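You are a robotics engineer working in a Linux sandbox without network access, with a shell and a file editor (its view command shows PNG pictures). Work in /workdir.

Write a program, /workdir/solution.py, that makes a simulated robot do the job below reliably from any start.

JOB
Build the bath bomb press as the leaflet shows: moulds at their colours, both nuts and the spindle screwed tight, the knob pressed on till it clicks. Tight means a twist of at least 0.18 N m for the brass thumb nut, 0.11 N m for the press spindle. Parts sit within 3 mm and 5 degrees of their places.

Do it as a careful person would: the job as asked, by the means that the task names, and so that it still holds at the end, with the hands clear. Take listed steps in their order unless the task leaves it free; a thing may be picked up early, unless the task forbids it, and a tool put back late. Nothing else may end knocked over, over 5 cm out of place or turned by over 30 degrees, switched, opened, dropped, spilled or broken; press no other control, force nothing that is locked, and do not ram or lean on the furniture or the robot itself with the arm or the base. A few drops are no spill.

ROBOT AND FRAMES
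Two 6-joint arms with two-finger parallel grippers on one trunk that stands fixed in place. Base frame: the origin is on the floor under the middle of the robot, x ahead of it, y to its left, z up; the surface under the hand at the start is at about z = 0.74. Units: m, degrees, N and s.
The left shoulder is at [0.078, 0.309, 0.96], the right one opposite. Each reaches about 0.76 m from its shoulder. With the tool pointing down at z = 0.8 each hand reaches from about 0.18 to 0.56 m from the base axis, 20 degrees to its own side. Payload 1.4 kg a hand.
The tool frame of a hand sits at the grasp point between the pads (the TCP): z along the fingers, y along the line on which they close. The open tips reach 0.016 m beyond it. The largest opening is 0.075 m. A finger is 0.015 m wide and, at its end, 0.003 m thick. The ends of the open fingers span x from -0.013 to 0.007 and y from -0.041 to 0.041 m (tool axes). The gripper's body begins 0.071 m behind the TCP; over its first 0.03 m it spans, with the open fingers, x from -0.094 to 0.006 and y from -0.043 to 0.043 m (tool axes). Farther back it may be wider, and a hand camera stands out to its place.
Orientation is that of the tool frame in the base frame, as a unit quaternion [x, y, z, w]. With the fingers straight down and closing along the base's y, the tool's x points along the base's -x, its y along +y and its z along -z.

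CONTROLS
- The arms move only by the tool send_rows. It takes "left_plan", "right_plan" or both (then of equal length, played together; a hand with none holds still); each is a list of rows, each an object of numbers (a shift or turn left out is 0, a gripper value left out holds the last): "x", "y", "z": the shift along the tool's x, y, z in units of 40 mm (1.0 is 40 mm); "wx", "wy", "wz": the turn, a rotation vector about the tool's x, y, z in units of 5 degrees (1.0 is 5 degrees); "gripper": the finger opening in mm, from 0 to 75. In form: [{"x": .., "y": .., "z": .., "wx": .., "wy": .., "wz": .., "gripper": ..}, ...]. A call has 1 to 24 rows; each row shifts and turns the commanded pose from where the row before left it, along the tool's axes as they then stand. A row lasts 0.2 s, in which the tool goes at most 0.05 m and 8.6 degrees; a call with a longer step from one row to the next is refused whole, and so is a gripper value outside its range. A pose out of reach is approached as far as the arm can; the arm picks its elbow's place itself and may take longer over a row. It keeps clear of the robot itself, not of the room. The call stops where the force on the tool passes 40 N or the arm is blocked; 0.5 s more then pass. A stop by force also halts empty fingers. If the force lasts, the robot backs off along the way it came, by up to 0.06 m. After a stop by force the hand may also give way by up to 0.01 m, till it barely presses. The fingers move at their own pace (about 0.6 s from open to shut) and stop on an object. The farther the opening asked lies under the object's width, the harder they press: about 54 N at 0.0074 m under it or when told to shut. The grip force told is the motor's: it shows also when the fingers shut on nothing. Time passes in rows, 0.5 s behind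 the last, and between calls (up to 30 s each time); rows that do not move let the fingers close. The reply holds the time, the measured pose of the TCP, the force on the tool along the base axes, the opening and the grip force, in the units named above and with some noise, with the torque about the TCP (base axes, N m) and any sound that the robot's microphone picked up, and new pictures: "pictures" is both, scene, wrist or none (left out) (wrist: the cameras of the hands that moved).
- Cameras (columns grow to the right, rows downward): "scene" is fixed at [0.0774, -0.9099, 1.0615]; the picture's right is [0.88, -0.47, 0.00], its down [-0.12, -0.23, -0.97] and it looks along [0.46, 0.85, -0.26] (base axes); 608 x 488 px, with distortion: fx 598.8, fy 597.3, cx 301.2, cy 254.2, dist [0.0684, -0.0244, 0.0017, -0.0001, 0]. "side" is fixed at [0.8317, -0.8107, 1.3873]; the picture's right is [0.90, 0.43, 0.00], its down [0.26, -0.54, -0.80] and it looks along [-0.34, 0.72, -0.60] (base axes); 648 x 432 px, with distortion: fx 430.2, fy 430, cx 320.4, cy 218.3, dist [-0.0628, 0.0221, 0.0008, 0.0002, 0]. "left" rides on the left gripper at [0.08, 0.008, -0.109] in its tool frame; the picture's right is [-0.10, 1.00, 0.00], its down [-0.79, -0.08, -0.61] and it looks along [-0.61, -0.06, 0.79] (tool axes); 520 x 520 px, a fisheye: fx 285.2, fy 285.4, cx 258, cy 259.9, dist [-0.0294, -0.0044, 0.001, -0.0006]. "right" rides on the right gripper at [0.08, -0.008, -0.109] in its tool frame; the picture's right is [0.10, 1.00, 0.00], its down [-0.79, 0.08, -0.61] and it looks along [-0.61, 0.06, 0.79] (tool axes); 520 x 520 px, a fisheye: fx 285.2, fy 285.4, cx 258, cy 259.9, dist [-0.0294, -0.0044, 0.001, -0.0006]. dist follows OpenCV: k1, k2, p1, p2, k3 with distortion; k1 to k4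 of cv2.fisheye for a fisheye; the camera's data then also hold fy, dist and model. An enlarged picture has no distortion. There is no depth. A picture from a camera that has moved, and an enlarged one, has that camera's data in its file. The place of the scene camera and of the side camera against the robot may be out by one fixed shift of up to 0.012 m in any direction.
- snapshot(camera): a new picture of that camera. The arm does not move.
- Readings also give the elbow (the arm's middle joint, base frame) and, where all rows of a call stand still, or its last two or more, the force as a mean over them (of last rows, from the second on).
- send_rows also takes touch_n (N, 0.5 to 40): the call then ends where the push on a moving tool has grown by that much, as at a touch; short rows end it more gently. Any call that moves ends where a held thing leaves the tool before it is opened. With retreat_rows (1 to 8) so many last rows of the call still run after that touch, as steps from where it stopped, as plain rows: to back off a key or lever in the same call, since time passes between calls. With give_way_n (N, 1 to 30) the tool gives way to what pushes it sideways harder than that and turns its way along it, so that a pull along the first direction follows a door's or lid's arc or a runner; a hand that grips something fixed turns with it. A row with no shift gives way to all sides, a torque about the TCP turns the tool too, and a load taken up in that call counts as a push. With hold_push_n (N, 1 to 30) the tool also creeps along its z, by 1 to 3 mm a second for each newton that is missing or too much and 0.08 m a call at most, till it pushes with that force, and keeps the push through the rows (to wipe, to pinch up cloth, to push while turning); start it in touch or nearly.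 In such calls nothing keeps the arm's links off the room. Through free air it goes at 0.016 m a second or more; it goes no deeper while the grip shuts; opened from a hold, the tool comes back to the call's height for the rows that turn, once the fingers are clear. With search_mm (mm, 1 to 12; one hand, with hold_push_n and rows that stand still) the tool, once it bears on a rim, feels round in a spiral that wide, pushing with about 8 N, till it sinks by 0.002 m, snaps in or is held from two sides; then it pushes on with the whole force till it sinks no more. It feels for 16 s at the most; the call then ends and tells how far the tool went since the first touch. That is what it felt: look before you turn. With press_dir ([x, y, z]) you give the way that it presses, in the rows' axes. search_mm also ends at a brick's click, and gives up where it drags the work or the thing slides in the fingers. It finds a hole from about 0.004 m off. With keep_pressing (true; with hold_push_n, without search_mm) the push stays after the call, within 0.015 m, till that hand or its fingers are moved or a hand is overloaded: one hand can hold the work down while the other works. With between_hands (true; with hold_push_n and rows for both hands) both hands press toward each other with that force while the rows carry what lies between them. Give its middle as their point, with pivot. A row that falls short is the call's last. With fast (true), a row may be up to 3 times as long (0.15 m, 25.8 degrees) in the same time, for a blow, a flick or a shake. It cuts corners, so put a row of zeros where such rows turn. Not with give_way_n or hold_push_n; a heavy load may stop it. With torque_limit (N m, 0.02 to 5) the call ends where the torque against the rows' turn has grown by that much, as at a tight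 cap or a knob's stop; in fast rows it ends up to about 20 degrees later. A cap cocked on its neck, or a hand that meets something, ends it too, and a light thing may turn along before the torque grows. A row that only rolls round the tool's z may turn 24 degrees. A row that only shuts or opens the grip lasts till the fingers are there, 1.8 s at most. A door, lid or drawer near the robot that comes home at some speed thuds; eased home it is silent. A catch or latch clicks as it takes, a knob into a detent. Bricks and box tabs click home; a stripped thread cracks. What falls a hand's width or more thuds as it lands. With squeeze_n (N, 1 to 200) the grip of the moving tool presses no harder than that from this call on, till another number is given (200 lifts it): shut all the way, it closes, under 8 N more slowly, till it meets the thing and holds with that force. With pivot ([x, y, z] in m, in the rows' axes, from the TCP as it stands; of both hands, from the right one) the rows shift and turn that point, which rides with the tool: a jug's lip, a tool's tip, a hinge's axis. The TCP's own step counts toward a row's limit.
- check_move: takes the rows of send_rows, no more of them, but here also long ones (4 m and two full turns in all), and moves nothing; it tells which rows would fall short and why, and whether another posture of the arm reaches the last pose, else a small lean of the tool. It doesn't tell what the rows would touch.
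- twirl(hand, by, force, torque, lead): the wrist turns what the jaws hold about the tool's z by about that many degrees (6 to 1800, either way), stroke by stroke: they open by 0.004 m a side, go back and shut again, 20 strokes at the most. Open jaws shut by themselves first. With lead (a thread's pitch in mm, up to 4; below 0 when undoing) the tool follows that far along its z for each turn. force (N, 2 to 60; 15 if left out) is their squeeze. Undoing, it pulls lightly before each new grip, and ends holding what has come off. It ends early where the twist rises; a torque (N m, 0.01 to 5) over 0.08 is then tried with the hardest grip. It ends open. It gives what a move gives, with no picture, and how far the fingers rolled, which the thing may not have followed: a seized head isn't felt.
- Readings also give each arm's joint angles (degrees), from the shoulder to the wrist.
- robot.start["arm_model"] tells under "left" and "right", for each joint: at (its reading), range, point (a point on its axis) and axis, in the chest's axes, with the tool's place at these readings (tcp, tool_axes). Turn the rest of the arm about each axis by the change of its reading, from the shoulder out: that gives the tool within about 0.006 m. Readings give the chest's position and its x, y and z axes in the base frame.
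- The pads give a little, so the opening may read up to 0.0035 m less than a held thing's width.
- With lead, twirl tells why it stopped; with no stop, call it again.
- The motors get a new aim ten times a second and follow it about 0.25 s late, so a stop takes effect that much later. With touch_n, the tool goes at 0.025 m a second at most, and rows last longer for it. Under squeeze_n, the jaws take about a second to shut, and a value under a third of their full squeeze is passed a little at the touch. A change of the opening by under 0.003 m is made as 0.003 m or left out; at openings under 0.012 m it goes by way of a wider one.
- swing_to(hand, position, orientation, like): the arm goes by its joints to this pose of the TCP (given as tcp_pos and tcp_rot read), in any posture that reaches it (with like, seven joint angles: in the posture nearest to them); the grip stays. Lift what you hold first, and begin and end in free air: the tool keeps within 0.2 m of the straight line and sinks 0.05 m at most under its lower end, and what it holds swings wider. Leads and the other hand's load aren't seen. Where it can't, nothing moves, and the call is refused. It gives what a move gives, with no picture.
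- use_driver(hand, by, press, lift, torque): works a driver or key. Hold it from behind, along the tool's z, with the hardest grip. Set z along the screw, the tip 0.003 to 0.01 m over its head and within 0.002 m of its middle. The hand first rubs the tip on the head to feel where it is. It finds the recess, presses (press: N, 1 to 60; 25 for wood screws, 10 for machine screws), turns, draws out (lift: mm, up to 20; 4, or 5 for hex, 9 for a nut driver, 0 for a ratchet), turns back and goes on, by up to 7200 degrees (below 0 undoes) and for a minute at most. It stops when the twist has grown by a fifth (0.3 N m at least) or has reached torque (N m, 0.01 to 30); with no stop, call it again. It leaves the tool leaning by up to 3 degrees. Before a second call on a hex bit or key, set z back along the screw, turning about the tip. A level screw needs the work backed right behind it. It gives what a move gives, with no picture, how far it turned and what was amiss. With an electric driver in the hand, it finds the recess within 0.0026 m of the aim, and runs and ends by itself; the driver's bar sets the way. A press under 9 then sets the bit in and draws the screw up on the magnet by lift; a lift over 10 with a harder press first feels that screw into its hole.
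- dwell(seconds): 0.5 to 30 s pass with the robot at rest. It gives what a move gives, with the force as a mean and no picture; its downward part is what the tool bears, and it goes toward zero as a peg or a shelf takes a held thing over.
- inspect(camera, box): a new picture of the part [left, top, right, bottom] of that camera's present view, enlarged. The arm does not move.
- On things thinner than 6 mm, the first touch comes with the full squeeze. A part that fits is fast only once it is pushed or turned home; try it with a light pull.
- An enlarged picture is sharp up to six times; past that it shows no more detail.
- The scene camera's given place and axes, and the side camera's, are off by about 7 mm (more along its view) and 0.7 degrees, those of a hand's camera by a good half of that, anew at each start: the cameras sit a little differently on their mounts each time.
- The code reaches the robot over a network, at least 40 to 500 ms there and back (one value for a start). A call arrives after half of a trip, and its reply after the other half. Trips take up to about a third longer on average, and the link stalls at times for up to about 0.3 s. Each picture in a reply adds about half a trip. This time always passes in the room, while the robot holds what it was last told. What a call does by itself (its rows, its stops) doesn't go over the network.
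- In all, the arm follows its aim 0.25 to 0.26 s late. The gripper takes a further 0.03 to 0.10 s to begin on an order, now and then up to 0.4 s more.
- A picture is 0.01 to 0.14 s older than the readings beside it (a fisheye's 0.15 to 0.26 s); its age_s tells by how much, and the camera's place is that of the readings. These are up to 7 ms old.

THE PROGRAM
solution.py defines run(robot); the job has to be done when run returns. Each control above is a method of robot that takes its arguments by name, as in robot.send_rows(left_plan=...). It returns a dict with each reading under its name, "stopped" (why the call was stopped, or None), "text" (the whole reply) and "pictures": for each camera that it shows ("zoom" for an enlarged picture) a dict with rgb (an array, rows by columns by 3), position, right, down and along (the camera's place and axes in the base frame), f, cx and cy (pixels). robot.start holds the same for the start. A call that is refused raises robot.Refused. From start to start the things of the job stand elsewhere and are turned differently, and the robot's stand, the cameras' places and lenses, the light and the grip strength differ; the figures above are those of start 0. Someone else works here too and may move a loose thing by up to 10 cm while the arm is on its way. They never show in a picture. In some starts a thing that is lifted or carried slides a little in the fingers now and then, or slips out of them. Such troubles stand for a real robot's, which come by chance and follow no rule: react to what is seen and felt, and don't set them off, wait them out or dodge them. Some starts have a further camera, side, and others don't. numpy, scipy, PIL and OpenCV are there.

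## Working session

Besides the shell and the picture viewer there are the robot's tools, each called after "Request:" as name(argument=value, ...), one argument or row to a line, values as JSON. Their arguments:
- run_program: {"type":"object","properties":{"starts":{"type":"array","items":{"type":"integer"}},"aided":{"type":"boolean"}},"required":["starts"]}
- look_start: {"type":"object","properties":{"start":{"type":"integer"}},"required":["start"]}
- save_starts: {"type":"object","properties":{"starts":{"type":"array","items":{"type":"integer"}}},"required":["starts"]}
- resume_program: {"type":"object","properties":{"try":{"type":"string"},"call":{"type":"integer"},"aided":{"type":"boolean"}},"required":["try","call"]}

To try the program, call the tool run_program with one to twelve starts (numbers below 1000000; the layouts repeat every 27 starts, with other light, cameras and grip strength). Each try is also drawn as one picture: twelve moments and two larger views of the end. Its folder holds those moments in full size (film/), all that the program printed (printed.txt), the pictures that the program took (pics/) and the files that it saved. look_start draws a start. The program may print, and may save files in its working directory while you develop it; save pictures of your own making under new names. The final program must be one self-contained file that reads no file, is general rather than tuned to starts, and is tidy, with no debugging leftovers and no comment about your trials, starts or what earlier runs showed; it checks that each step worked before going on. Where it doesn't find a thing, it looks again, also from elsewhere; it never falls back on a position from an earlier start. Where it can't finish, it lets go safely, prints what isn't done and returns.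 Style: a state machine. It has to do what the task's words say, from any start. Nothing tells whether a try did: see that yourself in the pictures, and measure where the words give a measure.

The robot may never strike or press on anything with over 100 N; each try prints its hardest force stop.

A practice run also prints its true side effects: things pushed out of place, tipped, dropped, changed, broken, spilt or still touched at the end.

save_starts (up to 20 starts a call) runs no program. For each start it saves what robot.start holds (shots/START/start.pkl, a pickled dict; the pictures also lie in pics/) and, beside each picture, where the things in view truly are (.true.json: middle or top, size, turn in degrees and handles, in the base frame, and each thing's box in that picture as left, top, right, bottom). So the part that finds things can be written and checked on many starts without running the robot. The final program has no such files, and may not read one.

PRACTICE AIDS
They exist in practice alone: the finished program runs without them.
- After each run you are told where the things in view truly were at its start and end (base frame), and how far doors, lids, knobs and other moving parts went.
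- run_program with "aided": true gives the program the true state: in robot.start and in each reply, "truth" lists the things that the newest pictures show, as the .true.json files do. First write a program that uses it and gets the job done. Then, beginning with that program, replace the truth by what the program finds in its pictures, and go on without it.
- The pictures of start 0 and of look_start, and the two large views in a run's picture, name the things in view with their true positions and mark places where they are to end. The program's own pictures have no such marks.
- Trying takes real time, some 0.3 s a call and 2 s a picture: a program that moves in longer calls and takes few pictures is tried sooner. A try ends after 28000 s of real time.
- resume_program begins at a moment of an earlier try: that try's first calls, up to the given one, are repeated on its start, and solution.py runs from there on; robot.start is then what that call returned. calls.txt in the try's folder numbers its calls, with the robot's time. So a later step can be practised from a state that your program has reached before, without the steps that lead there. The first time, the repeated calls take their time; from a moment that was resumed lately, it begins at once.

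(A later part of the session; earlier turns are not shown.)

```bash
cd /workdir && cat src/p7_job.py
```

```text
# ---------------------------------------------------------------- the job

WORK_PLACE = np.array([0.30, 0.0, TABLE + 19 * MM])
# Where the hands look from and where they rest: x, y, z, heading and tilt.
LOOKOUTS = {'left': [(0.36, 0.22, 0.96, -40, 15), (0.42, 0.12, 0.95, -30, 15), (0.44, 0.08, 0.94, -75, 8),
                     (0.48, 0.19, 0.94, 0, 15), (0.49, 0.33, 0.94, 0, 15), (0.49, 0.31, 0.93, 45, 12)],
            'right': [(0.42, -0.13, 0.95, 10, 15), (0.44, -0.22, 0.94, 60, 5), (0.48, -0.34, 0.94, 0, 15),
                      (0.46, -0.50, 0.94, -10, 15), (0.49, -0.46, 0.93, -50, 12), (0.55, -0.46, 0.93, 0, 25)]}
REST = {'left': (0.29, 0.42, 0.97, 0, 0), 'right': (0.29, -0.42, 0.97, 0, 0)}
PATIENCE = 10
CLICKS = ('snap', 'click')


def lookout(x, y, z, heading, tilt):
    return pose(aimed(heading * DEG, tilt * DEG), (x, y, z))


def over_table(place):
    return np.append(place[:2, 3], WORK_PLACE[2])


@dataclass(eq=False)
class Step:
    """A part to fit, in millimetres: its seat on the base and the heights at which its foot meets a rim.

    It has so much play at the last rim, is centred on the part of another step, and is lowered
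    to so far short of its seat. part is set once the step is done.
    """
    name: str
    tray: str = 'cream tray'
    y: float = 0.0
    z: float = 0.0
    rims: tuple = ()
    play: float = 1.0
    on: 'Step' = None
    short: float = 0.0
    torque: float = 0.0
    part: Body = None
    rounds: int = 0
    troubles: int = 0

    def fastens(self):
        return self.torque > 0 or self.name == 'knob'


def leaflet():
    lowers = [Step(colour + ' lower mould', 'black tray', y, -5, (0,), 1.3) for colour, y in POCKETS.items()]
    sleeves = [Step('sleeve', 'black tray', lower.y, 0, (25,), 2, lower) for lower in lowers]
    uppers = [Step(colour + ' upper mould', 'black tray', sleeve.y, 26.2, (52,), 2, sleeve)
              for colour, sleeve in zip(POCKETS, sleeves)]
    tubes = [Step('tube', y=y, rims=(120, 97)) for y in (-POST, POST)]
    plate, bar = Step('plate', 'blue tray', z=63, rims=(120, 97), short=5), Step('bar', 'blue tray', z=96.2, rims=(120,))
    nuts = [Step('nut', y=y, z=110.2, rims=(120,), short=6, torque=0.18) for y in (-POST, POST)]
    spindle = Step('spindle', z=75.2, rims=(110.2,), play=1.5, on=bar, short=11, torque=0.11)
    knob = Step('knob', z=126.2, rims=(136.2,), play=1.5, on=spindle)
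    return [Step('base', 'blue tray'), *lowers, *sleeves, *uppers, *tubes, plate, bar, *nuts, spindle, knob]


class Job(Rig):
    """The state machine: each state is a method that returns the next one, or raises Trouble."""

    def __init__(self, robot):
        super().__init__(robot)
        self.steps = leaflet()
        self.base = self.world.add('base', shift(WORK_PLACE + (0.17, -0.08, 0)), np.zeros((6, 6)))
        self.world.things.remove(self.base)
        self.step, self.arm = self.steps[0], self.right
        self.part = self.hold = self.spin = None
        self.direct, self.eyes, self.idle = False, [], []
        self.last_seen, self.unfound = {}, set()

    # ---- finding the things

    def missing(self):
        names = [step.name for step in self.steps]
        for thing in self.world.things:
            if thing.name in names:
                names.remove(thing.name)
        return names

    def known(self, name):
        return [thing for thing in self.world.things if thing.name == name]

    def guesses(self, name):
        """Poses in which a missing part may well be."""
        places = [self.last_seen[name]] if name in self.last_seen else []
        if name == 'spindle':
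            places += [tray.pose() @ shift(SPINDLE_STAND * MM) for tray in self.known('cream tray')]
        if name == self.step.name:
            places += [self.seat(height) for height in {self.step.z, self.step.z + self.step.short, *self.step.rims}]
        return places

    def lose(self, body):
        note('  lost', body.name, body.pose()[:3, 3] / MM)  # dev
        self.last_seen[body.name] = body.pose()
        self.unfound.discard(body.name)
        if body is self.base:
            self.world.things.remove(body)
            self.steps[0].part = None
        else:
            self.world.refuted += [] if body.confirmed else [(body.name, body.pose())]
            self.world.forget(body)
            self.part = None

    def park(self, arm):
        if norm((arm.pose() - lookout(*REST[arm.side]))[:3, 3]) > 30 * MM:
            self.travel(arm, lookout(*REST[arm.side]))

    def survey(self):
        """Looks over the table with both hands and finds the kit."""
        views = []
        for places in zip(*(LOOKOUTS[arm.side] for arm in self.arms)):
            self.glide({arm: [drawn_in(arm, lookout(*place), arm.q)] for arm, place in zip(self.arms, places)}, 42 * MM)
            for arm in self.right, self.left:
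                views.append(self.look(arm))
                if not self.known('base'):
                    self.world.locate(self.base, views[-1])
        trays = list(dict.fromkeys(step.tray for step in self.steps))
        self.world.find([name for name in self.missing() if name not in ('base', 'spindle')] + trays, views)
        self.world.find(['spindle'], views, self.guesses('spindle'))
        note('missing', self.missing())  # dev
        return self.choose

    def scan(self, name, spot):
        """Looks for a thing from two sides of a spot; gives it, if it is found."""
        arm, views, count = self.nearest(spot), [], len(self.world.things)
        self.park(self.other(arm))
        for tool in itertools.islice(vantages(self.world, arm, spot, 0.17 + 0.7 * SHAPES[name].radius), 2):
            self.travel(arm, tool, None if arm.held else 75 * MM)
            views.append(self.look(arm))
            views[-1].focus = spot
            if not self.known('base'):
                self.world.locate(self.base, views[-1])
        if name != 'base':
            self.world.find([name], views, self.guesses(name), upset=True)
        return self.world.things[-1] if len(self.world.things) > count else None

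    def search(self):
        """Looks for a missing thing at one spot after another, outward from where it should be.

        What it sees off to the side of a spot, it looks at again squarely.
        """
        name = next(name for name in self.missing() if name not in self.unfound)
        tray = next(step.tray for step in self.steps if step.name == name)
        likely = [self.last_seen.get(name), *(each.pose() for each in self.known(tray)), self.base.pose()]
        first = over_table(next(place for place in likely if place is not None))
        spots = grid((0.29, 0.47, 0.65), np.arange(-0.66, 0.43, 0.18), [WORK_PLACE[2]])
        self.watched = {}
        for spot in [first, *sorted(spots, key=lambda spot: norm(spot - first))]:
            found = self.scan(name, spot)
            if found not in (None, self.base) and norm(over_table(found.pose()) - spot) > 80 * MM:
                self.world.forget(found)
                found = self.scan(name, over_table(found.pose()))
            if found:
                return self.choose
        self.unfound.add(name)
        return self.choose

    # ---- deciding what to do

    def choose(self):
        """Turns to the first step that is not done, and to the part for it."""
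        if set(self.missing()) - self.unfound:
            return self.search
        if self.arm.held:
            return self.set_down
        self.step = step = next((step for step in self.steps if not step.part and not skipped(step)), None)
        if step is None or step.name == STOP_AT:
            return self.finish
        parts = [part for part in self.known(step.name) if all(part is not other.part for other in self.steps)]
        if not parts:
            step.troubles += PATIENCE // 3
            self.unfound.discard(step.name)
            raise Trouble(f'no {step.name} is in sight')
        if step.name == 'base':
            return self.check_base
        self.part = min(parts, key=lambda part: norm((part.pose() - self.seat())[:3, 3]))
        if step.fastens() and self.sits(step.rims[0] - step.z + 2, 12):
            self.world.hand_over(self.part, self.base)
            self.arm = self.nearest(self.seat()[:3, 3])
            return self.regrip
        return self.tick_off if self.sits() else self.plan

    def seat(self, height=None):
        """Where the step's part is to sit, or to hover with its foot at a height over the base."""
        step = self.step
        place = np.array([0, step.y, step.z if height is None else height]) * MM
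        if step.on:
            below = step.on.part.local
            place[:2] = (below[:3, 3] + below[:3, 2] * (step.rims[0] * MM - below[2, 3]) / below[2, 2])[:2]
        return self.base.pose() @ shift(place)

    def sits(self, above=2.7, degrees=4.5):
        """Whether the part is upright on its seat, or at most so many millimetres above it."""
        shape = self.part.shape
        place = max((inverse(self.seat()) @ self.part.pose() @ flip for flip in flips_of(shape)), key=lambda place: place[2, 2])
        ends = np.outer((1, -1), shape.span * Y)
        offs = (carry(place, ends * np.sign(place[1, 1])) - ends) / MM
        note('  sits', *offs[:2 - shape.round], round(np.degrees(np.arccos(min(place[2, 2], 1))), 1))  # dev
        return (norm(offs[:, :2]).max() < 7 and -9 < offs[:, 2].min() and offs[:, 2].max() < above
                and place[2, 2] > np.cos(degrees * DEG))

    def planner(self):
        step = self.step
        return Planner(self.world, self.part, self.seat(step.z + step.short), (step.rims[0] - step.z + 15) * MM)

    def plan(self):
        """Settles how to take the part; after trouble it comes at it from another side."""
        wishes = {'roll': wrap(1.3 * self.step.troubles, 3.5), 'insist': 0.6} if self.step.troubles else {}
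        try:
            pick, self.direct = self.planner().plan(**wishes)
        except Trouble:
            self.lose(self.part)
            raise
        self.step.rounds += 1
        if self.step.rounds > 2 * PATIENCE:
            return self.finish
        self.world.reframe(self.part, pick.flip)
        self.arm, self.hold = pick.arm, replace(pick.hold, tool=pick.spin @ pick.hold.tool)
        note('  plan', pick.arm.side, self.direct, round(pick.worth, 2), round(pick.hold.cost, 2), pick.hold.tool[2, :3], self.part.pose()[:3, 3] / MM, self.part.pose()[:3, 2])  # dev
        return self.grasp

    def tick_off(self):
        """Counts the step as done; that the part sits level on its seat tells where exactly it is."""
        step, part = self.step, self.part
        self.world.hand_over(part, self.base)
        level = max((part.local @ flip for flip in flips_of(part.shape)), key=lambda place: place[2, 2])
        self.world.reframe(part, inverse(part.local) @ level)
        seat = inverse(self.base.pose()) @ self.seat() @ yawed(bearing(part.local[:, 0]))
        doubt = spread((0.6 * step.play, 0.6 * step.play, 1.5 if step.fastens() else 0.4), (0.4, 0.4, 90))
        self.world.learn(part, self.base, seat, np.diag(doubt ** -2))
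        note('  ticked', part.local[:3, 3] / MM)  # dev
        step.part, self.part = part, None
        return self.choose

    # ---- the base

    def check_base(self):
        place = self.base.pose()
        near = norm((place[:3, 3] - WORK_PLACE)[:2]) < 25 * MM and abs(place[1, 0]) < np.sin(8 * DEG)
        note('  base', place[:3, 3] / MM, bearing(place[:, 0]) / DEG)  # dev
        if near or self.step.rounds > 3 or any(step.part for step in self.steps if step.name == 'plate'):
            self.step.part = self.base
            return self.choose
        return self.grasp_base

    def base_goal(self):
        return shift(WORK_PLACE) @ yawed(np.pi * (self.base.pose()[1, 1] < 0))

    def post_hold(self, arm):
        """How a hand should hold the post on its side, in the base's frame."""
        side, goal = np.sign(arm.points[0, 1]), self.base_goal()
        post, room, choices = pose(goal[:3, :3]) @ shift(side * POST * MM * Y), Room(self.world, *self.arms), []
        for tilt, heading in itertools.product(range(0, 41, 10), range(-90, 31, 15)):
            hold = Hold(post @ yawed(side * heading * DEG) @ gripping(84, 6, tilt), 28 * MM)
            worths = [best_turn(room, arm, place, hold, 45 * MM, [pose()])[0] for place in (self.base.pose(), goal)]
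            choices.append((min(worths) - 0.02 * tilt - 0.004 * abs(heading), hold.tool))
        note('  post', arm.side, round(max(choices, key=FIRST)[0], 2))  # dev
        return max(choices, key=FIRST)[1]

    def grasp_base(self):
        """Each hand takes one post."""
        self.watched, self.part = {self.base: NUDGE}, self.base
        holds = {arm: self.post_hold(arm) for arm in self.arms}
        for arm in sorted(self.arms, key=lambda arm: norm((arm.pose() - self.base.pose() @ holds[arm])[:3, 3])):
            self.travel(arm, backed(self.base.pose() @ holds[arm], APPROACH + 10 * MM), 40 * MM)
            self.look(arm)
            if not self.base.seen():
                raise Trouble('the base is not where it was')
        for _ in range(2):
            self.glide({arm: self.line(arm, self.base.pose() @ holds[arm]) for arm in self.arms}, 12 * MM)
            for arm in self.arms:
                self.look(arm)
        self.grip(self.arms, 0)
        if any(abs(arm.opening - 12 * MM) > 5 * MM for arm in self.arms):
            raise Trouble('the fingers missed a post')
        return self.move_base

    def move_base(self):
        """Both hands lift the base and set it down where both can work on it, or wherever one of them loses it."""
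        start, goal, lift = self.base.pose(), self.base_goal(), shift(35 * MM * Z)
        holds = {arm: inverse(start) @ arm.pose() for arm in self.arms}
        self.step.rounds += 1
        try:
            for place in start, shift((start - goal)[1, 3] * Y) @ goal, goal:
                self.glide({arm: self.line(arm, lift @ place @ holds[arm]) for arm in self.arms}, 15 * MM, free=False)
        except Trouble:
            arm = max(self.arms, key=lambda arm: arm.opening)
            place = arm.pose() @ inverse(holds[arm])
            goal = shift(over_table(place)) @ yawed(bearing(place[:, 0]))
        self.base.local = goal
        self.world.loosen(self.base, spread((5, 5, 0.3), (0.1, 0.1, 2)))
        with contextlib.suppress(Trouble):
            ways = {arm: [arm.goal] if arm.empty() else self.line(arm, goal @ holds[arm]) for arm in self.arms}
            self.glide(ways, 15 * MM, free=False)
        self.grip(self.arms, 40 * MM)
        self.glide({arm: self.line(arm, backed(arm.pose(), 70 * MM)) for arm in self.arms}, 18 * MM)
        self.eyes = self.arms
        if not self.watch():
            raise Trouble('the base is not where it was put')
        self.part = None
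        return self.choose

    # ---- taking a part

    def elbow_room(self):
        room = Room(self.world, self.part, *self.arms)
< truncated lines 310-315 >
...ched, self.eyes = dict.fromkeys([part, *self.known(self.step.tray)], NUDGE), [arm]
        self.park(self.other(arm))
        self.travel(arm, backed(part.pose() @ hold.tool, APPROACH), hold.opening())
        short = np.inf
        for attempt in range(7):
            if not self.watch():
                raise Trouble(f'the {part.name} is not where it was')
            tool = part.pose() @ hold.tool
            miss = to_twist(inverse(tool) @ arm.pose())
            note('  at grasp', miss / spread(1, 1))  # dev
            stalled, short = max(short - 0.8 * MM, 1.3 * MM) < -miss[2], -miss[2]
            if (abs(miss[:3]) < np.array([3.5, 3.5, 5] if stalled else [1.7, 1.7, 1.3]) * (1 + 0.1 * attempt) * MM).all():
                break
            if not attempt and self.elbow_room() < min(room - 0.5, 0.6):
                note('  replan', round(room, 2), round(self.elbow_room(), 2))  # dev
                return self.plan
            self.watched = {part: NUDGE}
            lined_up = attempt > 3 or attempt and (miss[2] > -6 * MM or abs(miss[1]) < 2.2 * MM and miss[2] > -35 * MM)
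            self.slide(arm, backed(tool, 0 if lined_up else 28 * MM))
        try:
            self.take(arm, part, hold.width)
        except Trouble:
            self.lose(part)
            raise
        self.watched = {}
        self.rise(arm, Room(self.world, *self.arms).headway(part.pose(), part.shape))
        self.look(arm)
        note('  in hand', to_twist(part.local @ hold.tool) / spread(1, 1))  # dev
        return self.bring if self.direct and not self.belied(part) else self.set_down

    def belied(self, body):
        """Whether the last picture should have shown a thing well, and did not."""
        return body.fit is not None and len(body.fit.pixels) > 40 and body.fit.merit() < 0.35

    def watch(self):
        """Looks with the hands that are near; gives whether any of them saw the part."""
        sightings = []
        for arm in self.eyes:
            self.look(arm)
            sightings.append(self.part.seen())
        return any(sightings)

    def in_hand(self):
        return Hold(inverse(self.part.local), self.arm.opening)

    def set_down(self):
        """Puts the part on a free spot, from where it is easier to fit."""
        arm, part = self.arm, self.part
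        _, place, rest = self.planner().staging([Pick(0, arm, self.in_hand())])
        note('  stage', place[:3, 3] / MM, place[:3, 2], rest[:3, 2])  # dev
        self.watched, self.eyes = {}, [arm]
        self.park(self.other(arm))
        self.travel(arm, shift(25 * MM * Z) @ place @ inverse(part.local))
        self.look(arm)
        self.slide(arm, shift(6 * MM * Z) @ place @ inverse(part.local))
        self.slide(arm, shift(-1.5 * MM * Z) @ place @ inverse(part.local), 3 * MM, free=False)
        if not part.shape.round:
            self.go_slack(arm)
        note('  set down', to_twist(inverse(place) @ part.pose()) / spread(1, 1))  # dev
        self.let_go(arm, None)
        part.local = shift((part.local - place)[:3, 3] * (1, 1, 0)) @ rest
        self.world.loosen(part, spread((2, 2, 1), 2))
        self.watched = {part: NUDGE}
        if not self.watch():
            self.lose(part)
        return self.choose

    # ---- fitting it

    def tool(self, height, aside=np.zeros(6)):
        """The tool's pose with the held part over its seat, its foot at a height over the base."""
        return self.seat(height) @ from_twist(aside) @ self.spin @ inverse(self.part.local)

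    def off(self, height):
        """The held part's twist from that place."""
        return to_twist(inverse(self.seat(height)) @ self.part.pose() @ inverse(self.spin))

    def bring(self):
        """Holds the part over its seat; the other hand looks at the far end of a long one."""
        arm, part, step, planner = self.arm, self.part, self.step, self.planner()
        wishes = {'roll': -100 * DEG, 'insist': 2} if step.torque and part.local[2, 2] < -0.99 else {}
        _, self.spin = best_turn(planner.room, arm, planner.seat, self.in_hand(), planner.rise,
                                 turns_of(part.shape, planner.seat), least=-0.6, **wishes)
        if self.spin is None:
            raise Trouble(f'the {part.name} sits badly in the fingers')
        self.watched = {self.base: NUDGE}
        self.travel(arm, self.tool(step.rims[0] + 15))
        self.look(arm)
        if self.belied(self.base):
            self.lose(self.base)
            raise Trouble('the base is not where it was')
        if not part.shape.round:
            helper = self.other(arm)
            end = min(carry(part.pose(), np.outer((1, -1), part.shape.span * Y)), key=lambda end: norm(end - helper.points[0]))
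            for tool in itertools.islice(vantages(self.world, helper, end, 0.17), 1):
                with contextlib.suppress(Trouble):
                    self.travel(helper, tool)
                self.look(helper)
                self.eyes = [arm, helper]
        return self.enter

    def align(self, height, play, aside):
        """Nudges the hovering part till its holes or its foot lie true over the seat."""
        reach = self.part.shape.span
        for attempt in range(5):
            miss = self.off(height) - aside
            note('    align', miss / spread(1, 1))  # dev
            if norm([abs(miss[0]) + reach * abs(miss[5]), miss[1]]) < play * MM and abs(miss[2]) < 2.5 * MM:
                break
            kept = miss * (0, 0, 0, 1, reach == 0, reach == 0) * (attempt > 0 and norm(miss[3:5]) < 1 * DEG)
            self.slide(self.arm, self.tool(height, aside + kept), 6 * MM)

    def past(self, rim):
        """Whether both ends of the part have gone below a rim."""
        step, shape, off = self.step, self.part.shape, self.off(rim)
        return off[2] + shape.span * abs(off[3]) < -min(0.4 * (rim - step.z - step.short), 2.4 if shape.round else 4) * MM

    def swivel(self, height):
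        """Swings a slab's higher end from side to side, so that its hole drops over the post."""
        lower_end = -self.part.shape.span * np.sign(self.off(height)[3])
        swings = [angle * DEG * np.array([lower_end, 0, 0, 0, 0, 1]) for angle in (1.5, -1.5, 0)]
        way = [self.joints(self.arm, self.tool(height, swing), self.arm.q) for swing in swings]
        self.glide({self.arm: way}, 3 * MM, free=False)

    def enter(self):
        """Passes each rim; where the part lands on one, it tries again a little to the side."""
        arm, part, step = self.arm, self.part, self.step
        for rim in step.rims:
            play, depth = step.play if rim == step.rims[-1] else 2.5, max(rim - (6 if part.shape.round else 12), step.z - 1)
            for attempt in range(8):
                aside = 0.8 * play * MM * max(attempt - 1, 0) ** 0.5 * np.append(turn(2.4 * attempt * Z)[0], np.zeros(3))
                self.align(rim + 4, 1.6, aside)
                self.watch()
                self.align(rim + 4, max(play / 2, 0.8), aside)
                aside[3:] = self.off(rim)[3:] * (1, 1, part.shape.round)
                self.slide(arm, self.tool(depth, aside), 3 * MM, free=False)
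                self.watch()
                note('  entered', self.off(rim) / spread(1, 1))  # dev
                if not part.shape.round and not self.past(rim):
                    self.swivel(depth)
                    self.watch()
                    note('  swivelled', self.off(rim) / spread(1, 1))  # dev
                if self.past(rim):
                    break
                self.slide(arm, self.tool(rim + 4))
            else:
                raise Trouble(f'the {part.name} does not go in')
        return self.press if step.name == 'knob' else self.lower

    def lower(self):
        arm, step = self.arm, self.step
        for push in 1, 6:
            self.slide(arm, self.tool(step.z + step.short - push), 8 * MM, free=False)
            self.watch()
            note('  seated', self.off(step.z) / spread(1, 1))  # dev
            left = self.off(step.z + step.short)[2]
            if left < 3 * MM:
                break
        if left > 8 * MM:
            raise Trouble(f'the {step.name} sticks')
        if not step.torque:
            return self.release
        if self.part.local[2, 2] < -0.99:
            self.idle = []
            return self.screw
        self.let_go(arm, self.base)
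        return self.regrip

    def release(self):
        self.watched = {self.base: NUDGE, self.part: SETTLE}
        self.let_go(self.arm, self.base)
        if not (self.watch() and self.sits()):
            raise Trouble(f'the {self.part.name} does not sit in its place')
        return self.tick_off

    # ---- fastening it

    def arc(self, push=0.0):
        """The joints for a clockwise stroke round the part, held from above and pushed down by so many millimetres."""
        arm, way = self.arm, []
        place = self.seat((inverse(self.base.pose()) @ self.part.pose())[2, 3] / MM)
        for share in np.linspace(0, 1, 27):
            turned = shift(-push * (1 + share) * MM * Z) @ place @ yawed(outward(arm, place) + (130 - 260 * share) * DEG)
            way.append(arm.solve(turned @ holds_of(self.step.name)[0].tool))
        way = [q for q in way if q is not None and abs(arm.roll(q)) < 103 * DEG]
        if not way:
            raise Trouble(f'the {self.step.name} is out of reach')
        return way

    def regrip(self):
        """Sets the open fingers, from straight above, round a part that stands on its thread or stub."""
        arm, self.hold = self.arm, holds_of(self.step.name)[0]
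        self.watched, self.eyes, self.idle = {self.base: NUDGE, self.part: SETTLE}, [arm], []
        self.park(self.other(arm))
        for distance in 30, 0:
            way = self.arc()
            tool = backed(arm.pose(way[0 if self.step.torque else len(way) // 2]), distance * MM)
            if distance:
                self.travel(arm, tool, self.hold.opening())
            else:
                self.slide(arm, tool)
            if not self.watch():
                raise Trouble(f'the {self.step.name} is not where it was')
        return self.screw if self.step.torque else self.press

    def screw(self):
        """One stroke, with a grip so light that it slips before the thread can strip."""
        arm = self.arm
        self.disown(arm, self.base)
        way = [q for q in self.arc(1) if arm.roll(q) > arm.roll(arm.q) + 3 * DEG] or [arm.q]
        stopped = self.glide({arm: way}, 130 * MM, 0, free=False, squeeze_n=12, fast=True, torque_limit=0.15)
        note('   turned', stopped, arm.twist, arm.opening, round(arm.roll(arm.q) / DEG), self.part.local[2, 3] / MM - self.step.z)  # dev
        if abs(arm.opening - self.hold.width) > 6 * MM:
            raise Trouble(f'the fingers missed the {self.step.name}')
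        if stopped or arm.twist > 0.14:
            return self.tighten
        self.idle.append(arm.twist)
        self.part.local = shift(-0.8 * MM * Z) @ self.part.local
        self.world.loosen(self.part, spread((0.1, 0.1, 0.4), 0.1))
        return self.rewind

    def rewind(self):
        arm = self.arm
        if len(self.idle) > 24:
            raise Trouble(f'the {self.step.name} does not come tight')
        way = [q for q in self.arc()[::-1] if arm.roll(q) < arm.roll(arm.q) - 3 * DEG] or [arm.q]
        self.glide({arm: way}, 130 * MM, self.hold.opening(), fast=True)
        self.look(arm)
        return self.screw

    def tighten(self):
        """Turns on by degrees with the full grip, till the twist is well over the one asked and the joints' own."""
        arm, twists = self.arm, [0.0]
        self.grip([arm], 0)
        start, own = arm.pose(), max(np.median(self.idle or [0]), 0.03)
        for angle in range(1, 60):
            q = arm.solve(start @ yawed(angle * DEG), arm.q)
            if q is None or angle > 12 and max(twists[-6:]) < own + 0.07:
                break
            self.glide({arm: [q]}, 10 * MM, free=False)
            twists.append(arm.twist)
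            note('   twist', angle, arm.twist, round(arm.roll(arm.q) / DEG, 1))  # dev
            if np.mean(twists[-2:]) > self.step.torque + own + max(0.13 - 0.0015 * angle, 0.07):
                self.ease_off(arm)
                return self.release
        self.ease_off(arm)
        self.idle.append(own)
        return self.rewind

    def press(self):
        """Pushes the knob down, harder and harder, till it is heard to snap on."""
        arm, self.heard = self.arm, ''
        self.disown(arm, self.base)
        self.grip([arm], 0)
        start = arm.pose()
        for depth in np.arange(7, 64, 7) * MM:
            self.slide(arm, shift(-depth * Z) @ start, 4 * MM, free=False)
            note('   pressed', depth, arm.push, self.heard)  # dev
            if arm.push > 29 or any(sound in self.heard for sound in CLICKS):
                break
        self.ease_off(arm)
        if not any(sound in self.heard for sound in CLICKS):
            raise Trouble('the knob has not clicked')
        return self.release

    # ---- when things go wrong

    def recover(self):
        """Gets the hands into free air, and sees whether the part is still where it is thought to be."""
        self.step.troubles += 1
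        if self.step.troubles > PATIENCE + 2 * bool(self.arm.held):
            return self.finish
        if self.arm.empty():
            self.disown(self.arm, None)
        for arm in self.other(self.arm), self.arm:
            if arm.held:
                self.park(self.other(arm))
                self.rise(arm, Room(self.world, *self.arms).headway(arm.held.pose(), arm.held.shape) + 10 * MM)
            elif arm.pose()[2, 3] < 0.93:
                self.grip([arm], np.clip(arm.opening + 12 * MM, 40 * MM, 75 * MM))
                self.rise(arm, 45 * MM)
        if self.part in self.world.things:
            self.watched = {self.part: NUDGE if self.part is self.base else SETTLE}
            self.eyes = self.arms if self.part is self.base else [self.arm]
            if not self.watch() and not self.arm.held:
                self.lose(self.part)
        return self.choose

    def finish(self):
        """Lowers and lets go what is still held, clears the hands and tells what is left to do."""
        arm = self.arm
        if arm.held:
            with contextlib.suppress(Trouble):
                height = carry(arm.held.pose(), arm.held.shape.cloud)[:, 2].min() - TABLE
                self.glide({arm: self.line(arm, shift(-height * Z) @ arm.pose())}, 5 * MM, free=False, touch_n=8)
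        for arm in self.arms:
            with contextlib.suppress(Trouble):
                if arm.held or self.step and arm.pose()[2, 3] < 0.93:
                    self.let_go(arm, None)
            with contextlib.suppress(Trouble):
                self.park(arm)
        undone = [step.name for step in self.steps if not step.part]
        print('Not done: ' + ', '.join(undone) if undone else 'The press is built.')
```

```bash
cd /workdir && sed -n 300,318p src/p7_job.py; cat src/p6_rig.py
```

```text
        self.eyes = self.arms
        if not self.watch():
            raise Trouble('the base is not where it was put')
        self.part = None
        return self.choose

    # ---- taking a part

    def elbow_room(self):
        room = Room(self.world, self.part, *self.arms)
        return room.margin(self.part.pose() @ self.hold.tool, hand_shape(self.hold.opening()))

    def grasp(self):
        """Closes in on the part, look by look; plans anew if it turns out to lie less free than was thought."""
        arm, part, hold, room = self.arm, self.part, self.hold, self.elbow_room()
        self.watched, self.eyes = dict.fromkeys([part, *self.known(self.step.tray)], NUDGE), [arm]
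        self.park(self.other(arm))
        self.travel(arm, backed(part.pose() @ hold.tool, APPROACH), hold.opening())
        short = np.inf


# ---------------------------------------------------------------- moving and looking

# How far things may shift unseen: in the fingers, on the table, and as they are let go.
SLIP = spread((2, 0.3, 3), (1, 5, 1))
NUDGE = spread((4, 4, 0.3), (0.3, 0.3, 2))
SETTLE = spread((3, 3, 2), 3)


class Rig:
    """The robot, and what it has learnt of itself and of the things."""

    def __init__(self, robot):
        self.robot, self.world = robot, World(robot.start)
        self.left, self.right = self.arms = self.world.arms
        self.watched, self.heard = {}, ''

    def other(self, arm):
        return self.right if arm is self.left else self.left

    def nearest(self, point):
        return min(self.arms, key=lambda arm: norm(point - arm.points[0]))

    def call(self, control, **arguments):
        try:
            reply = getattr(self.robot, control)(**arguments)
        except self.robot.Refused as refusal:
            raise Trouble(str(refusal)) from refusal
        self.heard += str(reply.get('heard') or '')
        for arm in self.arms:
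            if arm.side + '_tcp_pos' in reply:
                arm.read(reply)
        return reply

    def send(self, plans, **options):
        """Sends rows for one or both arms; gives why they were stopped, if they were."""
        for first in range(0, max(map(len, plans.values())), 24):
            rows = {arm.side + '_plan': plan[first:first + 24] for arm, plan in plans.items()}
            reply = self.call('send_rows', **rows, **options)
            stopped = reply['stopped'] or next((key for key in reply if 'out of reach' in key), None)
            if stopped:
                note('  stopped:', stopped)  # dev
                for arm in plans:
                    arm.relax()
                return stopped
        return None

    def glide(self, ways, pace, opening=None, free=True, **options):
        """Takes arms through joint angles, starting and ending gently, at up to pace metres a row.

        Where an arm ends in free air, its next move is reckoned from where it has got to.
        Gives whether a torque limit ended the move.
        """
        length = max(arm.spaced([arm.goal, *way], np.zeros(1))[1] for arm, way in ways.items())
        ramp = min(1 + pace / (12 * MM), 2 if options.get('fast') else 5)
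        for count in itertools.count(1):
            speeds = np.minimum(np.minimum(np.arange(count) + 1, count - np.arange(count)) / ramp, 1)
            if speeds.sum() * pace >= length:
                break
        shares, first = speeds.cumsum() / speeds.sum(), [] if opening is None else [{'gripper': opening / MM}]
        settling = [{}] * (1 if options.get('fast') else min(1 + int(length / (50 * MM)), 5))
        plans = {arm: first + arm.rows(arm.spaced([arm.goal, *way], shares)[0]) + settling for arm, way in ways.items()}
        stopped = self.send(plans, **options)
        if any(arm.held and arm.empty() for arm in ways):
            raise Trouble('a part has slipped out of the fingers')
        if stopped and not ('torque_limit' in options and 'torque' in stopped):
            raise Trouble(stopped)
        for arm in ways if free else ():
            if arm.strain() > 0:
                self.go_slack(arm)
                arm.relax()
                raise Trouble(f'the {arm.side} hand is held up')
            arm.goal = arm.q
        return bool(stopped)

    def ease_off(self, arm):
        """Takes the command back to where the arm is, so that it no longer pushes."""
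        self.glide({arm: [arm.q]}, 8 * MM, free=False)

    def go_slack(self, arm):
        """Also takes back what the command had in hand to bear a load."""
        arm.goal = arm.aim
        self.ease_off(arm)

    def joints(self, arm, tool, near):
        q = arm.solve(tool, near)
        q = arm.solve(tool) if q is None else q
        if q is None:
            raise Trouble('a pose is out of reach')
        return q

    def travel(self, arm, tool, opening=None):
        """Takes a hand to a pose, over whatever is in the way."""
        way = route(Room(self.world, arm), arm, self.joints(arm, tool, arm.q), max(arm.opening, opening or 0))
        self.glide({arm: way}, 42 * MM, opening)

    def line(self, arm, tool):
        """The joints that take the tool straight to a pose."""
        start, way = arm.pose(arm.goal), [arm.goal]
        move = to_twist(inverse(start) @ tool)
        for share in np.linspace(0, 1, 2 + int(norm(move[:3]) / (10 * MM)))[1:]:
            way.append(self.joints(arm, start @ from_twist(share * move), way[-1]))
        return way[1:]

    def slide(self, arm, tool, pace=10 * MM, free=True):
        self.glide({arm: self.line(arm, tool)}, pace, free=free)

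    def rise(self, arm, height):
        way = [arm.q]
        for step in np.linspace(0, height, 2 + int(height / (10 * MM)))[1:]:
            way.append(raised(arm, way[-1], arm.pose()[2, 3] + step))
        self.glide({arm: way}, 12 * MM)

    def grip(self, arms, opening):
        self.send({arm: [{'gripper': opening / MM}] for arm in arms}, squeeze_n=200)

    def look(self, arm):
        view = View(self.call('snapshot', camera=arm.side)['pictures'][arm.side])
        self.world.absorb(view, arm, self.watched | {each.held: SLIP for each in self.arms if each.held})
        shown(self, view)  # dev
        return view

    def take(self, arm, part, width):
        """Shuts the fingers on a part, which they centre and square up."""
        self.grip([arm], 0)
        note('  took', part.name, round(arm.opening / MM, 1))  # dev
        if abs(arm.opening - width) > 6.5 * MM or arm.empty():
            raise Trouble(f'the fingers missed the {part.name}')
        arm.held = part
        self.world.hand_over(part, arm)
        flat = width < 20 * MM
        axes = np.array([Z] if part.shape.round else [X, Y] if flat else [Y])
        points = part.shape.middle + 15 * MM * np.vstack([axes, -axes])
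        self.world.loosen(part, spread((0.5, 3, 0.5), (30 if flat else 3, 1, 0 if part.shape.round else 3)))
        for _ in range(2):
            across = np.tile(part.local[1, :3], (len(points), 1))
            slope = np.hstack([across, np.cross(points, across)]) / (0.2 * MM)
            self.world.learn(part, arm, part.local, slope.T @ slope, -slope.T @ carry(part.local, points)[:, 1] / (0.2 * MM))

    def disown(self, arm, onto):
        """Takes the part in the fingers to be borne by something else from now on."""
        if arm.held:
            self.world.hand_over(arm.held, onto)
            self.world.loosen(arm.held, spread((1, 1, 2), (1.5, 1.5, 0.5)))
            arm.held = None

    def let_go(self, arm, onto):
        """Opens the fingers and draws them off the part."""
        self.disown(arm, onto)
        self.grip([arm], min(arm.opening + 12 * MM, 75 * MM))
        arm.goal = arm.q
        self.glide({arm: [drawn_in(arm, backed(arm.pose(), distance * MM), arm.q) for distance in (10, 20, 32)]}, 14 * MM)
```

```bash
cd /workdir && ls runs | tail -12; wc -l runs/029_start*/notes.txt; grep -n "spindle" runs/029_start109/notes.txt | head -5; awk '/plan spindle/{f=1} f' runs/029_start109/notes.txt | cut -c1-130 | grep -v "== screw\|== rewind" | head -170
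```

```text
025_start41
025_start56
026_start41
027_start41
028_start100
028_start82
028_start83
028_start95
029_start109
029_start117
029_start127
029_start132
  1324 runs/029_start109/notes.txt
  1238 runs/029_start117/notes.txt
  1067 runs/029_start127/notes.txt
  1046 runs/029_start132/notes.txt
  4675 total
34:  18   33   unsure spindle 0.29 [ 563. -486.  744.]
35:  18   33 missing ['spindle']
43:  25   84   unsure spindle 0.42 [ 553. -418.  749.] spindle 0.36 [ 603. -508.  746.] spindle 0.32 [ 450. -557.  742.]
48:  31  117   unsure spindle 0.46 [ 465. -478.  747.] spindle 0.43 [ 547. -504.  750.] spindle 0.39 [ 452. -476.  747.]
53:  36  153   unsure spindle 0.38 [ 444. -367.  751.] spindle 0.38 [ 474. -371.  748.] spindle 0.36 [ 622. -308.  746.]
 644 1479 == plan spindle left
 644 1479   plan right True 1.15 0.35 [-0.57  0.   -0.82] [ 597.3  -618.97  739.45] [ 0.   -0.01  1.  ]
 644 1479 == grasp spindle right
 644 1479   route left 0.97 0.0
 645 1487   route right 0.968 0.0
 647 1491     look r cream:0.70 spind:0.71
 647 1491   at grasp [ -4.08  -1.62 -49.28  -0.05  -0.75   0.31]
 649 1494   shifted spindle [ 0.63  2.31 -0.1   0.04  0.07  0.43] 0.41 0.72
 649 1494     look r spind:0.72
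 649 1494   at grasp [  1.71  -2.21 -28.9    0.17   0.23   0.33]
 651 1496     look r spind:0.73
 651 1496   at grasp [ -0.06   0.56 -29.62  -0.01   0.33  -0.1 ]
 653 1498     look r spind:0.63
 653 1498   at grasp [-0.81  0.67  2.84  0.09 -0.18 -0.2 ]
 655 1500   shifted spindle [-1.35 -1.8   0.26 -0.07 -0.12 -0.66] 0.38 0.66
 655 1500     look r spind:0.66
 655 1500   at grasp [ 7.73  1.21  2.63 -0.34  1.17 -0.22]
 657 1502     look r spind:0.68
 657 1502   at grasp [-6.63 -0.3  -2.31  0.24 -0.93 -0.23]
 659 1504     look r spind:0.65
 659 1504   at grasp [ 6.83  1.27  3.51 -0.17  0.76  0.  ]
 661 1508   took spindle 26.6
 663 1509   shifted spindle [-0.05  1.2   0.53  1.07 -0.13 -0.04] 0.68 0.78
 663 1509     look r spind:0.78
 663 1509   in hand [ 4.53  0.09  4.87 -0.79  0.51  0.61]
 663 1509 == bring spindle right
 663 1509   route right 0.97 0.0
 666 1519     look r base:0.71 spind:0.67
 666 1519 == enter spindle right
 666 1519     align [ 1.52  1.65 13.87  0.49 -0.39 -0.08]
 667 1522     align [-1.34 -0.23  0.96  0.08  0.31  0.25]
 668 1522     look r base:0.64 spind:0.73
 668 1522     align [-1.09 -0.28  0.86  0.02  0.21  0.29]
 669 1524     align [-0.63 -1.79 -2.38 -0.55  0.29 -0.17]
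 670 1525     align [ 0.15  0.49  2.16 -0.39  0.2  -0.1 ]
 672 1527     look r base:0.65 spind:0.68
 672 1527   entered [ 0.47  0.6  -5.68 -0.23  0.14 -0.15]
 672 1527 == lower spindle right
 674 1530     look r base:0.72 spind:0.66
 674 1530   seated [ 0.91  1.15 10.99  0.08 -0.16 -0.16]
 676 1534 == regrip spindle right
 676 1534   route right 0.97 0.0
 679 1542     look r base:0.75 spind:0.46
 681 1544     look r base:0.79 spind:0.40
 681 1544 TROUBLE the spindle is not where it was
 681 1544 == recover spindle right
 684 1549     look r spind:0.57
 684 1549 == choose spindle right
 684 1549   sits [1.11 0.76 7.14] 2.2
 684 1549 == regrip spindle left
 684 1549   route right 0.97 0.0
 686 1558   route left 0.972 -0.0
 688 1563   shifted spindle [-2.16  2.59 -6.12  0.05  0.28  0.03] 0.26 0.57
 688 1563     look l base:0.81 spind:0.57
 690 1566   shifted spindle [-0.06 -0.86 -2.15 -0.17  1.75  0.48] 0.57 0.67
 690 1566     look l base:0.74 spind:0.67
 691 1571    turned False 0.03 0.027 94 -0.944064426372492
 693 1575     look l base:0.73 spind:0.48
 694 1580    turned False 0.04 0.027 94 -1.2890052122004931
 696 1583   shifted spindle [-1.86 -3.11 -0.23  3.1   0.9  -0.1 ] 0.33 0.43
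 696 1583     look l base:0.75 spind:0.43
 697 1588    turned False 0.04 0.0274 94 -2.3240484634860508
 699 1592     look l base:0.76 spind:0.36
 700 1597    turned False -0.01 0.0274 94 -3.107551949233553
 702 1601   shifted spindle [ 2.34  3.58  2.21 -3.25 -0.12 -0.68] 0.31 0.65
 702 1601     look l base:0.73 spind:0.65
 703 1606    turned False -0.01 0.0274 94 -1.5492924517773332
 705 1610     look l base:0.79 spind:0.64
 706 1615    turned False 0.04 0.0274 94 -2.1230791268871343
 708 1618   shifted spindle [ 2.01  0.13  1.4   0.37 -2.69 -0.13] 0.48 0.73
 708 1618     look l base:0.75 spind:0.73
 709 1624    turned False 0.0 0.0274 94 -1.521595205434977
 711 1627     look l base:0.76 spind:0.52
 712 1632    turned False 0.01 0.027 93 -1.9550305685811509
 714 1636     look l base:0.74 spind:0.57
 715 1641    turned False 0.04 0.0274 93 -2.029926114078819
 717 1644     look l base:0.76 spind:0.63
 718 1649    turned False -0.02 0.027 93 -2.050109879878505
 720 1653   shifted spindle [-0.93 -1.03 -0.01 -0.32  2.29  0.27] 0.53 0.64
 720 1653     look l base:0.74 spind:0.64
 721 1658    turned False 0.03 0.0274 94 -2.8833641541858697
 723 1662   shifted spindle [-0.91 -3.73  0.52  3.37 -2.29  0.12] 0.3 0.46
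 723 1662     look l base:0.76 spind:0.46
 724 1667    turned False 0.01 0.0274 93 -3.293987783362013
 726 1670   shifted spindle [ 0.3   3.01  0.92 -4.18  3.32 -0.07] 0.35 0.57
 726 1670     look l base:0.75 spind:0.57
 727 1675    turned False -0.02 0.0274 94 -2.8061758846915694
 729 1679     look l base:0.75 spind:0.55
 730 1684    turned False 0.03 0.0274 93 -3.324691397076805
 732 1688     look l base:0.74 spind:0.57
 733 1693    turned False 0.0 0.0274 93 -3.5728869073981713
 735 1696   shifted spindle [ 1.34  0.28  2.65 -0.56 -2.54 -0.23] 0.47 0.63
 735 1696     look l base:0.77 spind:0.63
 736 1701    turned False 0.01 0.0274 93 -1.764442192578727
 738 1705   shifted spindle [-2.48 -0.19  0.77 -0.48  2.89  0.13] 0.48 0.59
 738 1705     look l base:0.76 spind:0.59
 739 1710    turned False 0.01 0.027 94 -1.837065142588031
 741 1713   shifted spindle [ 0.07 -0.61  1.06 -0.59  0.42  2.21] 0.4 0.53
 741 1713     look l base:0.76 spind:0.53
 742 1718    turned False 0.01 0.027 93 -1.6107351033211046
 744 1721     look l base:0.76 spind:0.57
 745 1726    turned False 0.03 0.0274 94 -1.339446947534043
 747 1730   shifted spindle [ 0.25 -1.23  0.93 -0.69  0.03 -0.36] 0.48 0.56
 747 1730     look l base:0.76 spind:0.56
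 748 1735    turned False 0.02 0.0274 93 -1.2047409107033218
 750 1738   shifted spindle [ 0.17 -1.26  0.75 -0.28 -0.24  0.01] 0.46 0.58
 750 1738     look l base:0.75 spind:0.58
 751 1743    turned False 0.03 0.0274 94 -1.2358034510684632
 753 1746   shifted spindle [ 0.1   1.9   0.14  0.83 -0.61 -0.13] 0.52 0.61
 753 1746     look l base:0.74 spind:0.61
 754 1751    turned False -0.02 0.0274 93 -2.042322397486174
 756 1755   shifted spindle [ 0.55 -1.18  0.94 -0.48  0.35 -2.15] 0.35 0.66
 756 1755     look l base:0.76 spind:0.66
 757 1760    turned False -0.03 0.0274 93 -1.8735246601989388
 759 1763     look l base:0.76 spind:0.61
 760 1768    turned False 0.0 0.027 93 -2.625086065361515
 762 1772     look l base:0.77 spind:0.44
 763 1777    turned False -0.01 0.0274 93 -2.445455044638578
 763 1777 TROUBLE the spindle does not come tight
 763 1777 == recover spindle left
 766 1780   shifted spindle [-1.08  1.29 -0.74 -1.09 -3.36 -1.37] 0.52 0.72
 766 1780     look l spind:0.72
 766 1780 == choose spindle left
 766 1780   sits [ 0.09 -0.8  -3.97] 2.6
 766 1780 == regrip spindle left
 766 1780   route left 0.94 0.0
 769 1791   shifted spindle [ 0.24 -0.46  2.08  1.03  2.27 -0.52] 0.65 0.75
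 769 1791     look l base:0.81 spind:0.75
 771 1793   shifted spindle [ 0.43  0.86 -0.84  2.23 -0.04 -0.03] 0.55 0.76
 771 1793     look l base:0.75 spind:0.76
 772 1798    turned False 0.04 0.027 93 -2.7176425218091538
 774 1802   shifted base [ 1.87  0.53  0.1   0.17 -0.1   0.24] 0.53 0.77
 774 1802   shifted spindle [ 1.23 -0.52  1.95  0.18  0.39 -1.79] 0.34 0.51
 774 1802     look l base:0.77 bar:0.13 spind:0.51
 775 1807    turned False 0.01 0.0274 94 -1.7337684785941718
 777 1810     look l base:0.74 spind:0.59
 778 1815    turned False -0.01 0.0274 93 -2.4517054659227284
 780 1818     look l base:0.78 spind:0.54
 781 1824    turned False 0.01 0.0274 93 -2.898053419952319
 783 1827     look l base:0.76 spind:0.61
 784 1832    turned False 0.02 0.0274 93 -3.290176466788594
 786 1836     look l base:0.77 spind:0.48
 787 1841    turned False 0.04 0.0277 93 -3.330987680908379
 789 1844     look l base:0.78 spind:0.57
 790 1849    turned False 0.03 0.0274 93 -3.395436112270488
 792 1853     look l base:0.68 spind:0.36
 793 1858    turned False 0.02 0.0274 94 -4.123670019624441
 795 1863 TROUBLE the left hand is held up
 795 1863 == recover spindle left
 798 1866   shifted spindle [25.2  -4.49  2.91  2.44  1.12  0.46] 0.31 0.73
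 798 1866     look l base:0.10 nut:0.25 nut:0.12 plate:0.04 bar:0.07 spind:0.73
 798 1866 == choose spindle left
 798 1866   sits [12.64 23.92 -2.68] 4.1
 798 1866   sits [12.64 23.92 -2.68] 4.1
 798 1866 == plan spindle left
 798 1866   plan right True 1.21 0.1 [ 0.17  0.   -0.98] [309.88  27.75 830.01] [0.07 0.03 1.  ]
 798 1866 == grasp spindle right
 798 1866   route left 0.97 -0.1
 799 1877   route right 0.969 0.0
 801 1882   shifted spindle [ 1.53  0.38 -1.13 -0.81 -0.79  1.78] 0.59 0.77
 801 1882     look r base:0.17 nut:0.12 plate:0.17 bar:0.15 spind:0.77
 801 1882   at grasp [ -0.98   3.24 -54.23   0.24   0.14   2.29]
 803 1885   shifted spindle [-0.67 -0.09  0.46 -0.14 -0.03  1.01] 0.5 0.69
 803 1885     look r base:0.16 nut:0.02 bar:0.10 spind:0.69
 803 1885   at grasp [  0.13  -0.46 -25.45   0.02   0.25   1.14]
 805 1888     look r base:0.13 nut:0.05 bar:0.19 spind:0.61
 805 1888   at grasp [-0.72 -0.12 -0.44  0.27 -0.09 -0.25]
 806 1889   took spindle 27.0
 808 1892     look r base:0.11 nut:0.06 bar:0.12 spind:0.72
 808 1892   in hand [ 0.64 -0.02  0.56 -0.13 -0.05  0.58]
```

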